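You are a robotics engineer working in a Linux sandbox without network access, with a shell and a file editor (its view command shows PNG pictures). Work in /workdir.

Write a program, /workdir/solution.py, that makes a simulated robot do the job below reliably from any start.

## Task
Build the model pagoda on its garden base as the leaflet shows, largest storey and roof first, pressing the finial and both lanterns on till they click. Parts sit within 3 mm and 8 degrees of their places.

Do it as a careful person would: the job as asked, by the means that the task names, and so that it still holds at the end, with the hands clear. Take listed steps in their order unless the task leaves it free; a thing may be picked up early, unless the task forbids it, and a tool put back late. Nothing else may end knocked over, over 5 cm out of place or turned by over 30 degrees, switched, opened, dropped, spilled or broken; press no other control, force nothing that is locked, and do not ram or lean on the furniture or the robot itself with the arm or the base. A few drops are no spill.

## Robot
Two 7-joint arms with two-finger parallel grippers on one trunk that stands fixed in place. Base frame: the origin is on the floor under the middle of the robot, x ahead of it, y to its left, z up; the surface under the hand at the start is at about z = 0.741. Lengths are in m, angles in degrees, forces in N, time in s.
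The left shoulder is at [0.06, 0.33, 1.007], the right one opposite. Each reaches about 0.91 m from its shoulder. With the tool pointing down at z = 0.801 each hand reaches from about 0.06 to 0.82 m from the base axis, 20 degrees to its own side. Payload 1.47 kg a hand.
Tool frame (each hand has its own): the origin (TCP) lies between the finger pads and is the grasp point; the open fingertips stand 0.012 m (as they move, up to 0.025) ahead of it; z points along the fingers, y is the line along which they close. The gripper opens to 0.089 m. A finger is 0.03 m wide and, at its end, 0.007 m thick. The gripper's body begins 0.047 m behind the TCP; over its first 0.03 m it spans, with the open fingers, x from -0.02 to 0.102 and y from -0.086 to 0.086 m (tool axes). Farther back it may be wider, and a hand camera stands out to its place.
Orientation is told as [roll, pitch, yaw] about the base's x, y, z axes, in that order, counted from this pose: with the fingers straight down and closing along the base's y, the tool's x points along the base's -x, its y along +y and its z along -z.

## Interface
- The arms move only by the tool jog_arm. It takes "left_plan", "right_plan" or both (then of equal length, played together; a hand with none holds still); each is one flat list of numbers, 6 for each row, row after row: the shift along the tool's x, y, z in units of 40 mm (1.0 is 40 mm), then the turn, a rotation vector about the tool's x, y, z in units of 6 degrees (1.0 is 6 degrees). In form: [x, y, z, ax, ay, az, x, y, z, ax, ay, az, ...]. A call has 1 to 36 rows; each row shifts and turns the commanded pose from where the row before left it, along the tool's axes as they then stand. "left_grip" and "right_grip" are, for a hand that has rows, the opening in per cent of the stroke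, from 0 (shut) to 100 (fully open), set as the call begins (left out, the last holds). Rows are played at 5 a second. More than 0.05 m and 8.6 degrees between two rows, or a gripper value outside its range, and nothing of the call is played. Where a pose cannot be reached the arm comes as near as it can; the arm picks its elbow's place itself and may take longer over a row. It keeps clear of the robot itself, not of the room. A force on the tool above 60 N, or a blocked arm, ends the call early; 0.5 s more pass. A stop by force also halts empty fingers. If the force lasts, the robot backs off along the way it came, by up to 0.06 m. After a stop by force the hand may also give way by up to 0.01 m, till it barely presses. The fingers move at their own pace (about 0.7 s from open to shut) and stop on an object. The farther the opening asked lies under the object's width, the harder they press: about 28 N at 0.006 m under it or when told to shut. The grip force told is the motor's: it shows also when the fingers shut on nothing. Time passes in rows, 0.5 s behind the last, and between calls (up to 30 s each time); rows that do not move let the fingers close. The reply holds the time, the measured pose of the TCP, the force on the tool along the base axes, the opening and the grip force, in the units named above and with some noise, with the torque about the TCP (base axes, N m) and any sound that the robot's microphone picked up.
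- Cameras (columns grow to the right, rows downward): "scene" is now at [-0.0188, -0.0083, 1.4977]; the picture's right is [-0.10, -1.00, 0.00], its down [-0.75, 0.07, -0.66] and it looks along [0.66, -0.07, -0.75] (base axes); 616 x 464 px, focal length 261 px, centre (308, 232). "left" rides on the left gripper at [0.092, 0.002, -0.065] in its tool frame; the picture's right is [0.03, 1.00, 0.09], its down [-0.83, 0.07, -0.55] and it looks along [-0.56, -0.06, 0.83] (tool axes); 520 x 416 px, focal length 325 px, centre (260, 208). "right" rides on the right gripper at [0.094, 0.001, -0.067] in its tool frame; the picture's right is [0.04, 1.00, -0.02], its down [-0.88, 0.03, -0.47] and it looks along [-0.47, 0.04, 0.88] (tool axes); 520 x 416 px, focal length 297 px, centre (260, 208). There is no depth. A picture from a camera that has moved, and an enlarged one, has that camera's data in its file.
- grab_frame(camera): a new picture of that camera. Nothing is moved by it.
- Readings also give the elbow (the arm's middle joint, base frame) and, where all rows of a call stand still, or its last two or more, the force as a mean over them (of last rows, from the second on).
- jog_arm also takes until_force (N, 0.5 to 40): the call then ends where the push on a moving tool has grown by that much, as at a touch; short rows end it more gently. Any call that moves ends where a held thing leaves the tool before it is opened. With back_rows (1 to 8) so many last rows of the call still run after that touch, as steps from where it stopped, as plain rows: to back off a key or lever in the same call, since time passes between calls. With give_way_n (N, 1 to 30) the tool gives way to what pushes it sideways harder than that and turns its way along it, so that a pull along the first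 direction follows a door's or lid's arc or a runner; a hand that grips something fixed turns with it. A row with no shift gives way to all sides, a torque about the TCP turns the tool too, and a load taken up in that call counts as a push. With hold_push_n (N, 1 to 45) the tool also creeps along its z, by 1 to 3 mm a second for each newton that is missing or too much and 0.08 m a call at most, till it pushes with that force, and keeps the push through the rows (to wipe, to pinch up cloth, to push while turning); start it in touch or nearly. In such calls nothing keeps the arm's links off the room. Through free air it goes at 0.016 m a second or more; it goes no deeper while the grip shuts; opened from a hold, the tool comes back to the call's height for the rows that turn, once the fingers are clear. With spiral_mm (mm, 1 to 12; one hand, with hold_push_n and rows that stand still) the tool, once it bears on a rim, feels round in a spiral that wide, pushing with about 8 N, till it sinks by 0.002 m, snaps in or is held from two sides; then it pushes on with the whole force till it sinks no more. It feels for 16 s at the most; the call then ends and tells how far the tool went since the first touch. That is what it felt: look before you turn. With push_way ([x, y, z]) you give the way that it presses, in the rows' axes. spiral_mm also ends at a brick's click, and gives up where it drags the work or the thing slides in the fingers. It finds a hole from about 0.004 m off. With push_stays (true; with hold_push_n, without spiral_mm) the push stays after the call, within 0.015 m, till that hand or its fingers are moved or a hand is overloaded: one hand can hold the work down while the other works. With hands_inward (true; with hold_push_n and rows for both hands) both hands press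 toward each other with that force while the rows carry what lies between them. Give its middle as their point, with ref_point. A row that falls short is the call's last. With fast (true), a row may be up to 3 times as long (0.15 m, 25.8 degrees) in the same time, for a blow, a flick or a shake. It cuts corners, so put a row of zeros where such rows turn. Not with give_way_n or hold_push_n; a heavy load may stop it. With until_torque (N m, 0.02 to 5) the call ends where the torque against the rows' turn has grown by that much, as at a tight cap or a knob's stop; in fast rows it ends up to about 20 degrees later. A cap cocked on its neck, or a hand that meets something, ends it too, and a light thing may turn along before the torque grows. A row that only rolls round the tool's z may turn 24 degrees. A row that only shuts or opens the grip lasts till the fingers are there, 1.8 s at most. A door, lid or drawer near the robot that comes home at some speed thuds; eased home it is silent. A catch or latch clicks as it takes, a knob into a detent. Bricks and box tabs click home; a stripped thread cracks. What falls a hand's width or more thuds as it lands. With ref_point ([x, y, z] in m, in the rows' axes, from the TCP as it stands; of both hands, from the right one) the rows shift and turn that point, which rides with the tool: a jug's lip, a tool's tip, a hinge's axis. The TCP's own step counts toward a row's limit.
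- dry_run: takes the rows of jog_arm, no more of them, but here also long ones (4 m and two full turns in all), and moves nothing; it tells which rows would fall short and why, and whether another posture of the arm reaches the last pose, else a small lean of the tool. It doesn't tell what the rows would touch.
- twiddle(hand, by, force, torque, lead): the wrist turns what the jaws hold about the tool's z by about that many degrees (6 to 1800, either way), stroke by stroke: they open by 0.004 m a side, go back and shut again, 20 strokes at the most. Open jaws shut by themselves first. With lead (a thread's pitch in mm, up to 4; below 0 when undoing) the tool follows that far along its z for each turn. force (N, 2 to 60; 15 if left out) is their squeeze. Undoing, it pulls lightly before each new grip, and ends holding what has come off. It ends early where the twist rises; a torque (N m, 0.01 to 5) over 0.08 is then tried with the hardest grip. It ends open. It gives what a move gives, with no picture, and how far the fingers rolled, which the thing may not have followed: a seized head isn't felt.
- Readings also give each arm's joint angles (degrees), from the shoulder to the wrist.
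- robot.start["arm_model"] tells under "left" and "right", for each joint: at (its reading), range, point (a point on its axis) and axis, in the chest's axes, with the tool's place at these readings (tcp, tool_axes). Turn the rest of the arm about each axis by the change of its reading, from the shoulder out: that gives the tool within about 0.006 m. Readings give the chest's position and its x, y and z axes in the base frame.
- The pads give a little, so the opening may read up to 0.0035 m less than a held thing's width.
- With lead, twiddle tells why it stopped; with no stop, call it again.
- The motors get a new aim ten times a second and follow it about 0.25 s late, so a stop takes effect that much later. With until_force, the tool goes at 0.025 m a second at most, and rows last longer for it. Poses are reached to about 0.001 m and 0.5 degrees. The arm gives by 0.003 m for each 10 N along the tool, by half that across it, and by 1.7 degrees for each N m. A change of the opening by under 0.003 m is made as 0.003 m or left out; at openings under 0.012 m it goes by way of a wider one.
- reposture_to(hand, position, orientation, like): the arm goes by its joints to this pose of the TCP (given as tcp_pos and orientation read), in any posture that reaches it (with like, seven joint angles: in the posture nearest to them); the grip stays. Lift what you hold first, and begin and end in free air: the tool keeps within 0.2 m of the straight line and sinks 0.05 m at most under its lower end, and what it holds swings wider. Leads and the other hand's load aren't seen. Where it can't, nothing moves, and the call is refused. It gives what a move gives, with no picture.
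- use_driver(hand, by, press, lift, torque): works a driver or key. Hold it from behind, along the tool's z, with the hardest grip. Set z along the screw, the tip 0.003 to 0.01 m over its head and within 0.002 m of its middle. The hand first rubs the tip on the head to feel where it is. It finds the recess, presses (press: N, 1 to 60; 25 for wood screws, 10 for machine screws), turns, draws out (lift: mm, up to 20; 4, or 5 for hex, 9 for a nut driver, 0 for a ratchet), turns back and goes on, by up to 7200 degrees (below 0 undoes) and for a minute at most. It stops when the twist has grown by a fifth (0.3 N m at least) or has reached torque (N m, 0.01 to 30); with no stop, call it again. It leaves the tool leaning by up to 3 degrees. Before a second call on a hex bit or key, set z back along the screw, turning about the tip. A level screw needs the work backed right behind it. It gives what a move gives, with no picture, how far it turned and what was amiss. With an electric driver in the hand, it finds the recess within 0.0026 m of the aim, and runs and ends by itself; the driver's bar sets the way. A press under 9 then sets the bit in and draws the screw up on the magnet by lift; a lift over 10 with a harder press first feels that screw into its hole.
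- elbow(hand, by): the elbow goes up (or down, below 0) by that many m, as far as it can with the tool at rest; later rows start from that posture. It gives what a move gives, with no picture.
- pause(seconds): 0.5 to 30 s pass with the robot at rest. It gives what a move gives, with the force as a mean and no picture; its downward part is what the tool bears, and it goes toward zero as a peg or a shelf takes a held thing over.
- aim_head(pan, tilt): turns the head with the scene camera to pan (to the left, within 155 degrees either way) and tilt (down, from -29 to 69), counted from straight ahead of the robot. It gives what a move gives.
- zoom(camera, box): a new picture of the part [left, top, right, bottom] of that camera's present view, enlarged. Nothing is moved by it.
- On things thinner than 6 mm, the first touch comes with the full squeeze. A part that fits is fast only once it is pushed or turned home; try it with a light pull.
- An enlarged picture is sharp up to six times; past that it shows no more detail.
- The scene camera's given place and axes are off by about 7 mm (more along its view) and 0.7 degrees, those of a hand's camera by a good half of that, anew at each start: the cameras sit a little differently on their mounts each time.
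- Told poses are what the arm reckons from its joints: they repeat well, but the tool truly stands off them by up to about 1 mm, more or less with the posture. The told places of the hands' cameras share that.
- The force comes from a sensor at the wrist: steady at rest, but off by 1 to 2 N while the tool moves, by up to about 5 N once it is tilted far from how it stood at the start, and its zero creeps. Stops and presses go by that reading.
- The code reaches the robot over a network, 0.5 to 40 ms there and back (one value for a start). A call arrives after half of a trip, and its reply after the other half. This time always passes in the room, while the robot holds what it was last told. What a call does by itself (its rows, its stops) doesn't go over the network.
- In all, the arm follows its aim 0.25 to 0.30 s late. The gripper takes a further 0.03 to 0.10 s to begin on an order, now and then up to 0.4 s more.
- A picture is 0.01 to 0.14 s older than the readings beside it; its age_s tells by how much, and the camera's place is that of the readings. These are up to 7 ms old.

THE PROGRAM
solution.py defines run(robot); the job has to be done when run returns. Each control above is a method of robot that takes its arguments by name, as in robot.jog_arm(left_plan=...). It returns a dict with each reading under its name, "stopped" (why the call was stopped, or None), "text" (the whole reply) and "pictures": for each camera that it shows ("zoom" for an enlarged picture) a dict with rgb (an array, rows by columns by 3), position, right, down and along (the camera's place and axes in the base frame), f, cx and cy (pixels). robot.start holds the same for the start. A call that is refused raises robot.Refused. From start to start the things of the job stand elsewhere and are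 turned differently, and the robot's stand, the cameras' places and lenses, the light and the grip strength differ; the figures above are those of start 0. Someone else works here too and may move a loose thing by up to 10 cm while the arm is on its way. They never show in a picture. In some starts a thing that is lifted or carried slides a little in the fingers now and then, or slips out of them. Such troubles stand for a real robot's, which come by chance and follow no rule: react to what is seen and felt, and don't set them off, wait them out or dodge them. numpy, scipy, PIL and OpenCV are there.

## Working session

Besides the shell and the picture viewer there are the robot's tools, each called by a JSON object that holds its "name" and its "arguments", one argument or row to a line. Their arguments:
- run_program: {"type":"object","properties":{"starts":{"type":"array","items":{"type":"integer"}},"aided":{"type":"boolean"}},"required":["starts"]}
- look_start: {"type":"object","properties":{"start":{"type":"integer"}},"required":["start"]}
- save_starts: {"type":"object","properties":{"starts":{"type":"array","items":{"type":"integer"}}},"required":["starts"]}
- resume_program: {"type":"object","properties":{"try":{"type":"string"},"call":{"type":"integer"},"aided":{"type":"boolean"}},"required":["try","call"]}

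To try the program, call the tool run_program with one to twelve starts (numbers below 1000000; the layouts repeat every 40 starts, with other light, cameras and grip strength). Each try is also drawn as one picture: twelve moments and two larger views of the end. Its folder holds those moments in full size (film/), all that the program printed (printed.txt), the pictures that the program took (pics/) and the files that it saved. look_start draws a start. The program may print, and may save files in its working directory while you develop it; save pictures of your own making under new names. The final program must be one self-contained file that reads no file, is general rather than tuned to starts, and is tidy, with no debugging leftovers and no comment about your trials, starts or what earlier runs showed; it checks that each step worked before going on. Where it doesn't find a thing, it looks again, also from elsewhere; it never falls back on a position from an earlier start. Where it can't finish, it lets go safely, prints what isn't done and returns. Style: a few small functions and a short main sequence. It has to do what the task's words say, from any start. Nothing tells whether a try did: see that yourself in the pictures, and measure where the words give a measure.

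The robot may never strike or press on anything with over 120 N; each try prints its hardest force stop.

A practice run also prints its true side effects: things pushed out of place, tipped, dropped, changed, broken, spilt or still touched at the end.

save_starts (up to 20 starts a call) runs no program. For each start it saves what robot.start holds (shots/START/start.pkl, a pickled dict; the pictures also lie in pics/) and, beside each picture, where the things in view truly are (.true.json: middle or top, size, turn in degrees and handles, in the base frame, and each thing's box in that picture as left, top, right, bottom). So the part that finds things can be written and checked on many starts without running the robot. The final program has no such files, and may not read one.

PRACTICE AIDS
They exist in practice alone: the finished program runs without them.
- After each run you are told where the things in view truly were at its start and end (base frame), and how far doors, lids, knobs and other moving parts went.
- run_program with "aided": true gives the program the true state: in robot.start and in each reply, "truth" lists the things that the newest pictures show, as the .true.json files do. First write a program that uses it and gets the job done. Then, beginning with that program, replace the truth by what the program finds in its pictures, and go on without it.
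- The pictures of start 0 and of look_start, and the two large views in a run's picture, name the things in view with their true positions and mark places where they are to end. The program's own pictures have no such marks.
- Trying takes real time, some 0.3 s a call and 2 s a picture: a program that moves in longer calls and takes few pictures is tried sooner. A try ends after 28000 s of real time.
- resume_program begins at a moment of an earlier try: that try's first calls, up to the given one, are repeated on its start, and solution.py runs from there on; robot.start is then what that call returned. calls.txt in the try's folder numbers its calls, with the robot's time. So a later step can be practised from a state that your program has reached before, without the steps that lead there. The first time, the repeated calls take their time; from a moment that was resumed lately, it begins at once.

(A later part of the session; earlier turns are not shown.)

```bash
cd /workdir && grep -n "def follow_base" -A48 src/*.py | head -90
```

```text
src/k_main.py:3:def follow_base(rig, whole):
src/k_main.py-4-    """Notes any shift of the garden base, and with it of all that is built on it."""
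src/k_main.py-5-    view, base = rig.head.close_up(whole, rig.base.centre(), 0.15), rig.base
src/k_main.py-6-    poses = [about(base, turn("z", yaw)) for yaw in sorted(range(-30, 31, 2), key=abs)]
src/k_main.py-7-    rough = base.at(match(base, [view], poses, ball(0.11, 1.5 * MM), 1.5 * MM, rig.things)[1])
src/k_main.py-8-    rivals = [base.at(base.pose)] + [base.at(about(rough, turn("z", yaw))) for yaw in range(-6, 7, 2)]
src/k_main.py-9-    score, found = max(((settle(rig, rival, [view], (3, 3, 0.01, 0.01, 0.01, 2)) + 0.03 * (rival is rivals[0]), rival)
src/k_main.py-10-                        for rival in rivals), key=first)
src/k_main.py-11-    DBG('  base', score, untwist(inverse(base.pose) @ found.pose) * np.repeat([1000, 57.3], 3))
src/k_main.py-12-    SNAP('base', [view], [found], rig)
src/k_main.py-13-    if score > FAINT and np.any(np.greater(apart(base.pose, found.pose), (1.2 * MM, 1))):
src/k_main.py-14-        motion = found.pose @ inverse(base.pose)
src/k_main.py-15-        for thing in (base, *rig.built):
src/k_main.py-16-            thing.pose = motion @ thing.pose
src/k_main.py-17-
src/k_main.py-18-
src/k_main.py-19-def check_model(rig):
src/k_main.py-20-    """Looks the model over with the head camera; an uppermost part that is not in its place no longer counts as built."""
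src/k_main.py-21-    for arm in rig.arms:
src/k_main.py-22-        arm.retire()
src/k_main.py-23-    whole, seats = rig.head.whole(), places(rig)
src/k_main.py-24-    follow_base(rig, whole)
src/k_main.py-25-    buried = [thing for part in rig.built for thing in (seats[part].support, seats[part].guide)]
src/k_main.py-26-    for part in [part for part in rig.built if part not in buried and presence(rig, part, rig.head, whole) < ABSENT]:
src/k_main.py-27-        if all(np.linalg.norm(other.centre() - part.centre()) > other.radius for other in rig.loose()):
src/k_main.py-28-            inspect(rig, part)
src/k_main.py-29-            if part.pose is None or not seated(part, seats[part]):
src/k_main.py-30-                rig.built.remove(part)
src/k_main.py-31-                raise Trouble(f"the {part.name} is no longer in its place")
src/k_main.py-32-    rig.vouched = rig.built[-1:]
src/k_main.py-33-
src/k_main.py-34-
src/k_main.py-35-def locate(rig, part):
src/k_main.py-36-    """Finds just how a part lies, and where its neighbours are."""
src/k_main.py-37-    for _ in range(4):
src/k_main.py-38-        survey(rig, part)
src/k_main.py-39-        inspect(rig, part)
src/k_main.py-40-        if all(other.pose is not None or other in rig.unfound for other in rig.parts):
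src/k_main.py-41-            return
src/k_main.py-42-    survey(rig, part)
src/k_main.py-43-
src/k_main.py-44-
src/k_main.py-45-def perform(rig, part, move):
src/k_main.py-46-    if np.isinf(move.cost):
src/k_main.py-47-        raise Trouble(f"there is no room to grip the {part.name}")
src/k_main.py-48-    (carry_out if move.place else drag if part.long else nudge)(rig, move)
src/k_main.py-49-
src/k_main.py-50-
src/k_main.py-51-def will_be_boxed_in(rig, part):
```

```bash
cd /workdir && wc -l src/*.py && cat /tmp/lint.py | head -40 && cat build.py
```

```text
   177 src/a_geometry.py
   182 src/b_shapes.py
   187 src/c_vision.py
    99 src/c_vmatch.py
    97 src/d_kinematics.py
   305 src/e_robot.py
   155 src/f_setup.py
   337 src/g_survey.py
   127 src/h_look.py
   220 src/i_plan.py
   217 src/i_rescue.py
   371 src/j_act.py
   136 src/k_main.py
  2610 total
import ast,collections,builtins
src=open('/workdir/solution.py').read(); T=ast.parse(src)
for f in ast.walk(T):
    if isinstance(f,ast.FunctionDef):
        st={n.id for n in ast.walk(f) if isinstance(n,ast.Name) and isinstance(n.ctx,ast.Store)}|{a.arg for a in f.args.args}
        ld={n.id for n in ast.walk(f) if isinstance(n,ast.Name) and isinstance(n.ctx,ast.Load)}
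        u=st-ld-{'_','self'}
        if u: print('unused',f.name,u)
        if f.end_lineno-f.lineno>33: print('long',f.name,f.end_lineno-f.lineno)
loads={n.id for n in ast.walk(T) if isinstance(n,ast.Name) and isinstance(n.ctx,ast.Load)}|{n.attr for n in ast.walk(T) if isinstance(n,ast.Attribute) and isinstance(n.ctx,ast.Load)}
defs={n.name for n in ast.walk(T) if isinstance(n,(ast.FunctionDef,ast.ClassDef))}|{n.id for s in T.body if isinstance(s,ast.Assign) for n in ast.walk(s) if isinstance(n,ast.Name) and isinstance(n.ctx,ast.Store)}|{(a.asname or a.name) for s in T.body if isinstance(s,(ast.Import,ast.ImportFrom)) for a in s.names}
print('never used',defs-loads)
alls={n.id for n in ast.walk(T) if isinstance(n,ast.Name) and isinstance(n.ctx,ast.Store)}|{a.arg for a in ast.walk(T) if isinstance(a,ast.arg)}|defs|set(dir(builtins))|{h.name for h in ast.walk(T) if isinstance(h,ast.ExceptHandler)}
print('undefined',{n.id for n in ast.walk(T) if isinstance(n,ast.Name)}-alls)
print(collections.Counter(len(l)//10*10 for l in src.split('\n') if len(l)>=110))
import sys,glob,re
def source(final=False,extra=()):
    parts=[open(f).read().strip('\n') for f in sorted(glob.glob('/workdir/src/*.py'))]
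    s='\n\n\n'.join(parts)+'\n'
    if final: return re.sub(r'^ *(DBG|SNAP|MARK)\(.*\n','',s,flags=re.M)
    return s+'\n\n'+'\n'.join(open('/workdir/dev/'+f+'.py').read() for f in ('dbg',*extra))
if __name__=='__main__':
    a=sys.argv[1:]
    s=source(a==['final'],[] if a==['final'] else a); compile(s,'solution.py','exec'); open('/workdir/solution.py','w').write(s); print(s.count('\n'),'lines')
```

```bash
cd /workdir && cat src/j_act.py
```

```text
# ---------------------------------------------------------------- taking, fitting and letting go

TOUCH, FIRM = 3, 46       # N


def opening(rig, part, tool, width):
    """How wide the fingers have room to open round a part."""
    gaps = (np.array([2, 2.5, 3.5, 5, 7]) - part.fallen()) * MM
    costs = crowding(np.array([tool] * len(gaps)), width, gaps, rig.obstacles([part])) + MM / gaps
    return width + 2 * gaps[costs.argmin()]


def empty(move):
    return move.arm.width < max(move.width - 5.5 * MM, 1.5 * MM)


def holds(move):
    return -3.5 * MM < move.arm.width - move.width < 1.5 * MM


def check_grip(move):
    if not holds(move):
        raise Trouble(f"the fingers do not hold the {move.part.name} as they should")


def approach(rig, move, width):
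    """Brings the opened fingers down round the part, after a last look with the hand's own camera."""
    arm, part = move.arm, move.part
    arm.other.retire()
    arm.grip(width)
    rise = part.points()[:, 2].max() - (part.pose @ move.tool)[2, 3] + 2 * HOVER
    arm.travel(backed_off(part.pose @ move.tool, rise))
    whole, (focus, radius) = arm.camera.whole(), ((part.pose @ move.tool)[:3, 3], 0.05) if part.fallen() else part.handle()
    views = [arm.camera.close_up(whole, focus, radius + 8 * MM)]
    score = settle(rig, part, views, (1.5, 1.5, 1, 0.1, 0.1, 0.3))
    DBG('  hover', score, part.pose, arm.pose)
    SNAP('hover', views, [part], rig)
    if score < (ABSENT / 3 if part.fallen() else ABSENT) and share_in_view(rig, part, whole) > 0.6:
        raise Trouble(f"the {part.name} is no longer where it was")
    tool = part.pose @ move.tool
    arm.follow([backed_off(tool, height) for height in np.r_[rise - 5 * MM:0:-2.5 * MM, 0]], until_force=TOUCH)
    DBG('  down', untwist(inverse(tool) @ arm.pose) * 1000)
    if apart(arm.pose, tool)[0] > 1.8 * MM:
        arm.slide(backed_off(arm.pose, rise), 5 * MM)
        raise Trouble(f"the fingers met something on their way to the {part.name}")


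def sidestep(rig, arm):
    """The least level shift that gets a part just gripped out from under whatever overhangs it."""
    fixed, lift = rig.obstacles([arm.load]), np.linspace(0, 2 * HOVER, 8)[:, None] * UP

    def squeeze(aside, boxes):
        path = np.array([frame(spot) for spot in np.r_[np.linspace(0 * aside, aside, 5), aside + lift]])
        gaps = clearances(path[:, None] @ arm.pose @ boxes, fixed)
        return max(0, (np.minimum(gaps[0], 5 * MM) - gaps).max())

    if squeeze(np.zeros(3), arm.hold @ arm.load.boxes) < 4 * MM:
        return np.zeros(3)
    shifts = [turn("z", degrees)[:3, 0] * k * 8 * MM for k in range(7) for degrees in range(0, 360, 20)]
    return min(shifts, key=lambda aside: squeeze(aside, arm.carried_boxes()) + 0.02 * np.linalg.norm(aside))


def take(rig, move):
    """Grips the part and lifts it."""
    arm, part = move.arm, move.part
    approach(rig, move, opening(rig, part, part.pose @ move.tool, move.width))
    if part.fallen():
        arm.slide(arm.aim @ shift(z=1.5 * MM), 0.3 * MM, until_force=TOUCH)
    arm.grip(max(0, move.width - 7 * MM))
    arm.load, arm.hold = part, inverse(arm.pose) @ part.pose
    if move.place.support is rig.mat and arm.width < move.width - 2 * MM and not empty(move):
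        move.width = arm.width
        arm.grip(move.width - 7 * MM)
    DBG('  gripped', move.width * 1000, arm.width * 1000, arm.reading("grasp_force"), arm.reading("contact_force"))
    check_grip(move)
    if not depth_in_place(rig, move) and (aside := sidestep(rig, arm)).any():
        DBG('  sidestep', aside * 1000)
        arm.slide(frame(aside + UP * 2 * MM) @ arm.pose, 2.5 * MM, until_force=TOUCH)
    arm.slide(shift(z=max(2 * HOVER, depth_in_place(rig, move))) @ arm.pose, 5 * MM, until_force=4 * TOUCH)
    check_grip(move)


def hand_over(move):
    """Holds the part out to the other hand, and lets go if that gets hold of it."""
    part, onward = move.part, move.onward
    move.arm.travel(tool_at(move, 0))
    check_grip(move)
    tool, away = part.pose @ onward.tool, part.pose[:3, 2] * PARTING
    onward.arm.grip(onward.width + 14 * MM)
    onward.arm.travel(frame(away) @ tool)
    onward.arm.slide(tool, 3 * MM, until_force=TOUCH)
    onward.arm.grip(onward.width - 7 * MM)
    DBG('  taken over', untwist(inverse(tool) @ onward.arm.pose) * 1000, onward.width * 1000, onward.arm.width * 1000, onward.arm.reading("contact_force"), move.arm.width * 1000)
    if holds(onward):
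        onward.arm.load, onward.arm.hold, move.arm.load = part, inverse(onward.arm.pose) @ part.pose, None
    spare, away = (move, -away) if onward.arm.load else (onward, away)
    spare.arm.grip(spare.width + 10 * MM)
    spare.arm.slide(frame(away) @ spare.arm.pose, 5 * MM)
    with contextlib.suppress(Trouble):
        spare.arm.retire()
    if spare is onward:
        raise Trouble(f"the {spare.arm.hand} hand did not get hold of the {part.name}")


def tool_at(move, height):
    """The tool's pose with the held part so far above its place."""
    return move.place.pose(height) @ inverse(move.arm.hold)


def height_of(move):
    return move.part.pose[2, 3] - move.place.pose()[2, 3]


def above_place(move):
    return np.linalg.norm((move.part.pose - move.place.pose())[:2, 3]) < HOVER


def clear_height(rig, place):
    """How far above a place its part is well clear of it, and of the pillar if that runs through it."""
    pins = [thing.top()[2] - place.pose()[2, 3] for thing in rig.built if thing.long and place.support in rig.built]
    return max([place.entry, *pins]) + HOVER


def depth_in_place(rig, move):
    """How far the part has to rise to be well clear of its place."""
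    return above_place(move) * max(0, clear_height(rig, move.place) - height_of(move))


def meeting(move):
    """Points round the mouth of a place and on the end of the part that goes to it."""
    part, mouth = move.part, move.place.pose(move.place.entry)
    end = part.mesh.points[part.mesh.points[:, 2] < 45 * MM]
    return np.r_[apply(shift(z=-8 * MM) @ mouth, end), apply(shift(z=max(0, height_of(move) - move.place.entry)) @ mouth, end)]


def look_on(move, points, eyes):
    """Takes the free hand to where its camera sees the points across these eyes' lines of sight, if it can."""
    arm, place = move.arm, move.place
    sweep = np.concatenate([shift(z=rise) @ arm.boxes() for rise in np.linspace(-height_of(move), HOVER, 4)])
    with contextlib.suppress(Trouble):
        vantage(arm.other, points, [move.part, place.support, place.guide], points.mean(0) - eyes, sweep)


def glance(arms, focus, radius):
    """A close-up and a whole view from each of these hands' cameras."""
    wholes = [arm.camera.whole() for arm in arms]
    return [(arm.camera.close_up(whole, focus, radius), whole) for arm, whole in zip(arms, wholes)]


def check_support(rig, move, views):
    """Makes sure that what the held part is to sit on is still there; one smaller than the part is mostly hidden by it."""
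    part, support = move.part, move.place.support
    least = ABSENT if support.radius > part.radius else ABSENT / 2
    if support not in rig.vouched and certainty(support, views, rig.things) < least:
        raise Trouble(f"the {support.name} is not to be seen under the {part.name}")


def watch(rig, move, points):
    """Looks at the part with the hands' cameras, and trues its pose against what it is to sit on."""
    arm, part, place = move.arm, move.part, move.place
    focus, radius = (points.min(0) + points.max(0)) / 2, np.ptp(points, axis=0).max() / 2 + 15 * MM
    pairs = glance([arm.other] * arm.other.faces(focus), focus, radius)
    if part.long and arm.load:
        look_on(move, points, [arm.eye, arm.other.eye])
        pairs += glance([arm.other], focus, radius)
    else:
        pairs += glance([arm], focus, radius)
    views = [view for pair in pairs for view in pair[:1 + part.long]]
    pivot, spreads = (arm.pose, (2, 0.5, 2, 1.5, 4, 1.5)) if arm.load else (frame(part.centre()), (1.5, 1.5, 2, 3, 3, 3))
    before = part.pose
    score = track(rig, part, views, pivot, spreads)
    near = [thing for thing in (rig.base, *rig.built) if np.linalg.norm(thing.centre() - focus) < radius + thing.radius]
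    held_high = arm.load and height_of(move) > place.entry + 15 * MM
    freedoms = [(thing, thing.pose, (0.1, 0.1, 0.3, 0.1, 0.1, 0.1) if thing.long and held_high else (0.001,) * 6)
                for thing in near] + [(part, pivot, spreads)]
    views = fit(freedoms, views, rig.things)
    if part.shape.period == ROUND:
        part.pose = part.pose @ turn("z", -bearing((inverse(before) @ part.pose)[:3, 0]))
    if arm.load:
        arm.hold = inverse(arm.pose) @ part.pose
    DBG('  watch', score, 'off', untwist(inverse(place.pose(place.entry if arm.load else 0)) @ part.pose) * np.repeat([1000, 57.3], 3), 'moved', untwist(inverse(pivot) @ part.pose @ inverse(before) @ pivot) * np.repeat([1000, 57.3], 3), 'support', [certainty(thing, views, rig.things) for thing in near], 'tip' if place.guide else '', place.guide.top() * 1000 if place.guide else '')
    SNAP('watch', views, [f[0] for f in freedoms], rig)
    if held_high and part.shape.seat:
        check_support(rig, move, views)
    return score


def line_up(rig, move):
    """Brings the held part just over the mouth of its place, by sight."""
    arm, place = move.arm, move.place
    for _ in range(4):
        check_grip(move)
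        if watch(rig, move, meeting(move)) < ABSENT:
            raise Trouble(f"the {move.part.name} is not to be seen between the fingers")
        if np.all(np.less(apart(arm.aim @ arm.hold, place.pose(place.entry + place.gap)), (1.5 * MM, 1.5))):
            return
        if place.gap < HOVER:
            arm.slide(tool_at(move, place.entry + 17 * MM), 5 * MM, until_force=TOUCH)
        arm.slide(tool_at(move, place.entry + place.gap), 3 * MM, until_force=TOUCH)


def lower(move, ring):
    """Lowers the held part into its place, slowly at the mouth and at the end; where it catches, tries a hair aside,
    at spots round the first, second or third ring."""
    arm, place = move.arm, move.place
    hair = (0.5 * ring + 0.7 * move.part.long) * MM
    for aside in [shift()] + [frame(turn("z", degrees)[:3, 0] * hair) for degrees in range(0, 360, 120 // ring)]:
        heights = [height_of(move)]
        while heights[-1] > place.drop:
            midway = place.drop + 6 * MM < heights[-1] < place.entry - 12 * MM
            heights.append(max(place.drop, heights[-1] - (3 if midway else 1) * MM))
        arm.follow([aside @ tool_at(move, height) for height in heights], until_force=1.3 * TOUCH)
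        DBG('  lower', untwist(inverse(place.pose(height_of(move))) @ move.part.pose)[:2] * 1000, height_of(move) * 1000, arm.reading("contact_force"))
        check_grip(move)
        if height_of(move) < place.drop + 1.3 * MM:
            return True
        arm.slide(shift(z=3 * MM) @ arm.pose)
    return False


def put(rig, move):
    """Carries the held part to its place and sets it in."""
    arm, part, place = move.arm, move.part, move.place
    arm.travel(tool_at(move, clear_height(rig, place)))
    check_grip(move)
    if place.support is rig.mat:
        return arm.slide(tool_at(move, place.drop), 2 * MM, until_force=TOUCH)
    look_on(move, meeting(move), [arm.eye])
    for ring in (1, 2, 3):
        line_up(rig, move)
        if lower(move, ring):
            return
        arm.slide(shift(z=place.entry + place.gap + 3 * MM - height_of(move)) @ arm.pose, 5 * MM)
    raise Trouble(f"the {part.name} does not go in")


def let_go(rig, move):
    """Opens the fingers and draws them up and away."""
    arm, part = move.arm, move.part
    arm.load = None
    arm.grip(opening(rig, part, arm.pose, max(move.width, arm.width)))
    arm.slide(backed_off(arm.pose, part.points()[:, 2].max() - arm.pose[2, 3] + 1.5 * HOVER), 6 * MM)


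def bear_down(rig, arm):
    """Pushes straight down, harder and harder, till there is a click or the push is firm; then eases off.
    The arm is springy: it is steered back as it drifts aside, and the last part of a firm push comes in one stroke,
    since the robot lets up soon after its tool lags far behind the aim."""
    straight, rest, pushed, stopped = arm.pose[:3, 3], arm.reading("contact_force"), np.zeros(3), None
    while not (rig.clicked or stopped):
        drift, force = straight - arm.pose[:3, 3], arm.reading("contact_force") - rest
        DBG('  press', drift * 1000, force)
        if drift[2] > 10 * MM or force[2] > FIRM - 2 or pushed[2] < -45 * MM:
            break
        step = np.r_[0.8 * (drift + 0.25 * MM * force)[:2], -2 * MM]
        if pushed[2] < -35 * MM:
            step = pushed * (FIRM / max(force[2], 25) - 1)
        stopped = arm.slide(frame(step) @ arm.aim, 40 * MM)
        pushed += step
    if not stopped:
        arm.slide(frame(arm.pose[:3, 3] - straight - pushed + UP * 2 * MM) @ arm.aim, 4 * MM)


def press(rig, part):
    """Presses on a part's point till it clicks; one that has clicked before need only stand the firm push.
    Fingers that have shut over the point stay shut, so as not to drag it."""
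    move, seen = plan_press(rig, part), part.pose
    approach(rig, move, move.width)
    arm, part.pose = move.arm, seen
    bear_down(rig, arm)
    DBG('  eased', arm.reading("contact_force"), arm.width * 1000)
    if arm.width > 3 * MM:
        arm.grip(move.width + 8 * MM)
    arm.slide(shift(z=1.3 * HOVER) @ arm.pose, 4 * MM)
    if not rig.clicked and part not in rig.fastened:
        raise Trouble(f"the {part.name} does not click")


def nudge(rig, move):
    """Shoves a part gently with the shut fingers."""
    arm, part = move.arm, move.part
    DBG('nudge', part.name, move.cost, part.pose @ move.tool, move.push * 1000)
    approach(rig, move, 0)
    start = arm.pose[:3, 3]
    arm.slide(frame(move.push) @ arm.aim, 2.5 * MM, until_force=2.5 * TOUCH)
    DBG('  nudged', (arm.pose[:3, 3] - start) * 1000, arm.reading("contact_force"))
    part.pose = frame(arm.pose[:3, 3] - start - unit(move.push) * 3 * MM) @ part.pose
    arm.slide(frame(-unit(move.push) * 2 * MM) @ arm.pose)
    arm.slide(shift(z=2.5 * HOVER) @ arm.pose, 4 * MM)


def drag(rig, move):
    """Bears lightly on the lying pillar with the fingertips and takes it along."""
    arm, part = move.arm, move.part
    DBG('drag', move.cost, move.part.pose @ move.tool, move.push * 1000)
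    approach(rig, move, move.width)
    start = arm.pose
    if arm.slide(shift(z=-6 * MM) @ arm.aim, 0.3 * MM, until_force=TOUCH):
        DBG('  touched', arm.pose, arm.reading("contact_force"))
        arm.slide(shift(z=-MM) @ arm.aim)
        DBG('  bearing', arm.pose, arm.reading("contact_force"))
        arm.slide(frame(move.push) @ arm.aim, MM, rest=2, until_force=3 * TOUCH)
    DBG('  dragged', arm.pose, arm.reading("contact_force"))
    stroke = (arm.pose - start)[:3, 3] @ part.pose[:3, :3]
    part.pose = part.pose @ frame(stroke * (0, 0.5, 1))
    arm.slide(shift(z=3 * MM) @ arm.aim, 0.5 * MM)
    arm.slide(shift(z=2 * HOVER) @ arm.aim, 5 * MM)


def seated(part, place):
    """Whether the part sits in its place; one with a guide would be far off if it had missed its hole or pin."""
    off = inverse(place.pose()) @ part.pose
    turned = part.shape.period != ROUND and abs(wrap(bearing(off[:3, 0]), part.shape.period)) > 5
    miss = apply(off, part.middle) - part.middle
    miss[2] -= np.clip(miss[2], 0, place.drop * place.clicks)
    leeway = (5, 5, 5 if part.long else 2.2) if place.guide else 2.2
    return np.linalg.norm(miss / leeway) < MM and angle(off[:3, 2], UP) < 3 and not turned


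def put_back(rig, move, origin):
    """Sets what the fingers still hold down where it came from; a part that has left them has to be found anew."""
    arm, part, tool = move.arm, move.part, origin @ move.tool
    if not empty(move) and apart(arm.pose, tool)[0] > 2 * HOVER:
        arm.slide(shift(z=depth_in_place(rig, move)) @ arm.pose, 5 * MM)
        with contextlib.suppress(Trouble):
            arm.travel(shift(z=2 * HOVER) @ tool)
            if part.long:
                lower(replace(move, place=Place(rig.holder, inverse(rig.holder.pose) @ origin, HOVER, drop=HOVER / 2)), 3)
    if not empty(move):
        arm.slide(shift(z=tool[2, 3] - arm.pose[2, 3]) @ arm.pose, 2 * MM, until_force=TOUCH)
    fallen = empty(move)
    let_go(rig, move)
    if fallen and above_place(move):
        part.pose = move.place.pose()
    elif fallen:
        part.pose = shift(z=rig.mat.pose[2, 3] - part.points()[:, 2].min()) @ part.pose
        rig.forget(part)


def straighten_tower(rig):
    """Notes that the pillar has drawn the storeys and roofs into line over the plinth."""
    for part in rig.built:
        if part.shape.seat:
            part.pose = frame((rig.base.pose - part.pose)[:3, 3] * (1, 1, 0)) @ part.pose


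def carry_out(rig, move):
    """Makes a move, and looks how the part then lies."""
    DBG('move', move.part.name, move.arm.hand, move.cost, 'tool', move.tool, 'to', move.place.pose())
    origin = move.part.pose
    try:
        take(rig, move)
        if move.onward:
            hand_over(move)
            move, origin = move.onward, move.onward.place.pose()
        put(rig, move)
    except FAILURES:
        DBG('mishap', __import__('sys').exc_info()[1], move.arm.width * 1000, move.part.pose)
        if move.arm.load:
            put_back(rig, move, origin)
        raise
    let_go(rig, move)
    move.part.pose = shift(z=-height_of(move)) @ move.part.pose
    if move.part.long and move.place.guide:
        move.part.pose = move.place.pose()
        straighten_tower(rig)
    focus, radius = move.part.handle()
    if move.place.support is not rig.mat and watch(rig, move, focus + np.array([[-0.8], [0.8]]) * radius) < ABSENT:
        raise Trouble(f"the {move.part.name} did not stay where it was put")
    if (pin := move.place.guide) and pin.long and seated(move.part, move.place):
        pin.pose = frame((move.part.top() - pin.top()) * (1, 1, 0)) @ pin.pose
```

```bash
cd /workdir && sed -n 50,140p src/k_main.py; python3 build.py final; python3 /tmp/lint.py; grep -n "DBG\|SNAP\|MARK" solution.py
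```

```text
def will_be_boxed_in(rig, part):
    """Whether a loose part will be hard to take once the parts before it are in their places."""
    if part.pose is None or np.linalg.norm(under(rig, part) - rig.base.pose[:3, 3]) > 0.18:
        return False
    seats, poses = places(rig), {other: other.pose for other in rig.parts[:rig.parts.index(part)]}
    for other in poses:
        other.pose = seats[other].pose()
    cost = plan(rig, part, seats[part]).cost
    for other, pose in poses.items():
        other.pose = pose
    return cost > HARD


def clear_site(rig):
    """Moves those parts away that the model would box in."""
    for part in rig.loose():
        for attempt in range(4):
            if not will_be_boxed_in(rig, part):
                break
            DBG('boxed in', part.name, part.pose)
            with contextlib.suppress(*FAILURES):
                locate(rig, part)
                perform(rig, part, plan_rescue(rig, part, attempt / 2))


def mount(rig, part, mishaps):
    """Gets a part to its place, by as many moves as that takes, and presses it home if it is to click."""
    place = places(rig)[part]
    for _ in range(16):
        locate(rig, part)
        if mishaps:
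            check_model(rig)
        if not seated(part, place):
            move = plan(rig, part, place)
            if move.cost + 2 * max(0, mishaps - 1) > HARD and (part.fallen() or not part.long):
                rescue = plan_rescue(rig, part, mishaps)
                move = rescue if rescue.cost + 5 < move.cost + 2 * mishaps else move
            perform(rig, part, move)
            mishaps = 0
        if seated(part, place):
            if place.clicks and not rig.clicked:
                press(rig, part)
                part.pose = place.pose()
            rig.built, rig.fastened, rig.clicked = [*rig.built, part], rig.fastened + [part] * rig.clicked, False
            return
    raise Trouble(f"the {part.name} could not be brought to its place")


def build(rig):
    """Mounts the parts in the leaflet's order and checks the model; a part that gives trouble is tried again."""
    mishaps = dict.fromkeys(rig.parts, 0)
    while True:
        try:
            for part in rig.parts:
                if part not in rig.built:
                    mount(rig, part, mishaps[part])
                    mishaps[part] += 1      # if it has to be mounted again, it has come off
            return check_model(rig)
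        except FAILURES:
            DBG('TROUBLE', __import__('sys').exc_info()[1], '' if isinstance(__import__('sys').exc_info()[1], Trouble) else __import__('traceback').format_exc()[-900:])
            mishaps[part] += 1
            if mishaps[part] > 6:
                raise


def twice_if_needed(step, *arguments):
    try:
        step(*arguments)
    except FAILURES:
        DBG('TROUBLE', __import__('sys').exc_info()[1])
        step(*arguments)


def run(robot):
    rig = Rig(robot)
    try:
        twice_if_needed(get_ready, rig)
        twice_if_needed(survey, rig, rig.parts[0])
        clear_site(rig)
        build(rig)
    except FAILURES as trouble:
        left = [name for name in kit() if name not in [part.name for part in rig.built]]
        print(f"Stopped, because {trouble}. Not done: {', '.join(left) or 'the last check'}.")
    for arm in rig.arms:
        with contextlib.suppress(Trouble):
            arm.retire()
2581 lines
never used {'__init__'}
undefined set()
Counter({110: 154, 120: 47, 130: 4})
```

```bash
cd /workdir && sed -i 's/(1.2 \* MM, 1))):/(2 * MM, 1))):/' src/k_main.py && python3 build.py final && awk 'length>128{print FILENAME": "FNR": "length}' solution.py; cp solution.py bak/final_16.py; rm -rf bak/src_16; cp -r src bak/src_16; python3 -c "
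import importlib.util,sys
s=importlib.util.spec_from_file_location('s','solution.py');m=importlib.util.module_from_spec(s);sys.modules['s']=m;s.loader.exec_module(m);print('ok')"; grep -n "fastened" solution.py; head -20 solution.py
```

```text
2581 lines
solution.py: 1360: 130
solution.py: 1902: 130
solution.py: 1956: 132
solution.py: 1982: 129
solution.py: 2078: 130
ok
765:        self.things, self.parts, self.built, self.fastened = [], [], [], []
2360:    if not rig.clicked and part not in rig.fastened:
2541:            rig.built, rig.fastened, rig.clicked = [*rig.built, part], rig.fastened + [part] * rig.clicked, False
"""Builds the model pagoda on its garden base.

The kit's parts are found by matching models of their shapes to the pictures. One hand carries each part to its place
while the other looks on; every step is checked by sight, by the grip's width, by touch or by the click.
The main sequence is run(), at the end of the file.
"""
import contextlib
import copy
import functools
import heapq
import itertools
from dataclasses import dataclass, replace

import cv2
import numpy as np
from scipy.spatial.transform import Rotation

MM = 0.001
UP = np.array([0.0, 0.0, 1.0])
HANDS = ("left", "right")
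```

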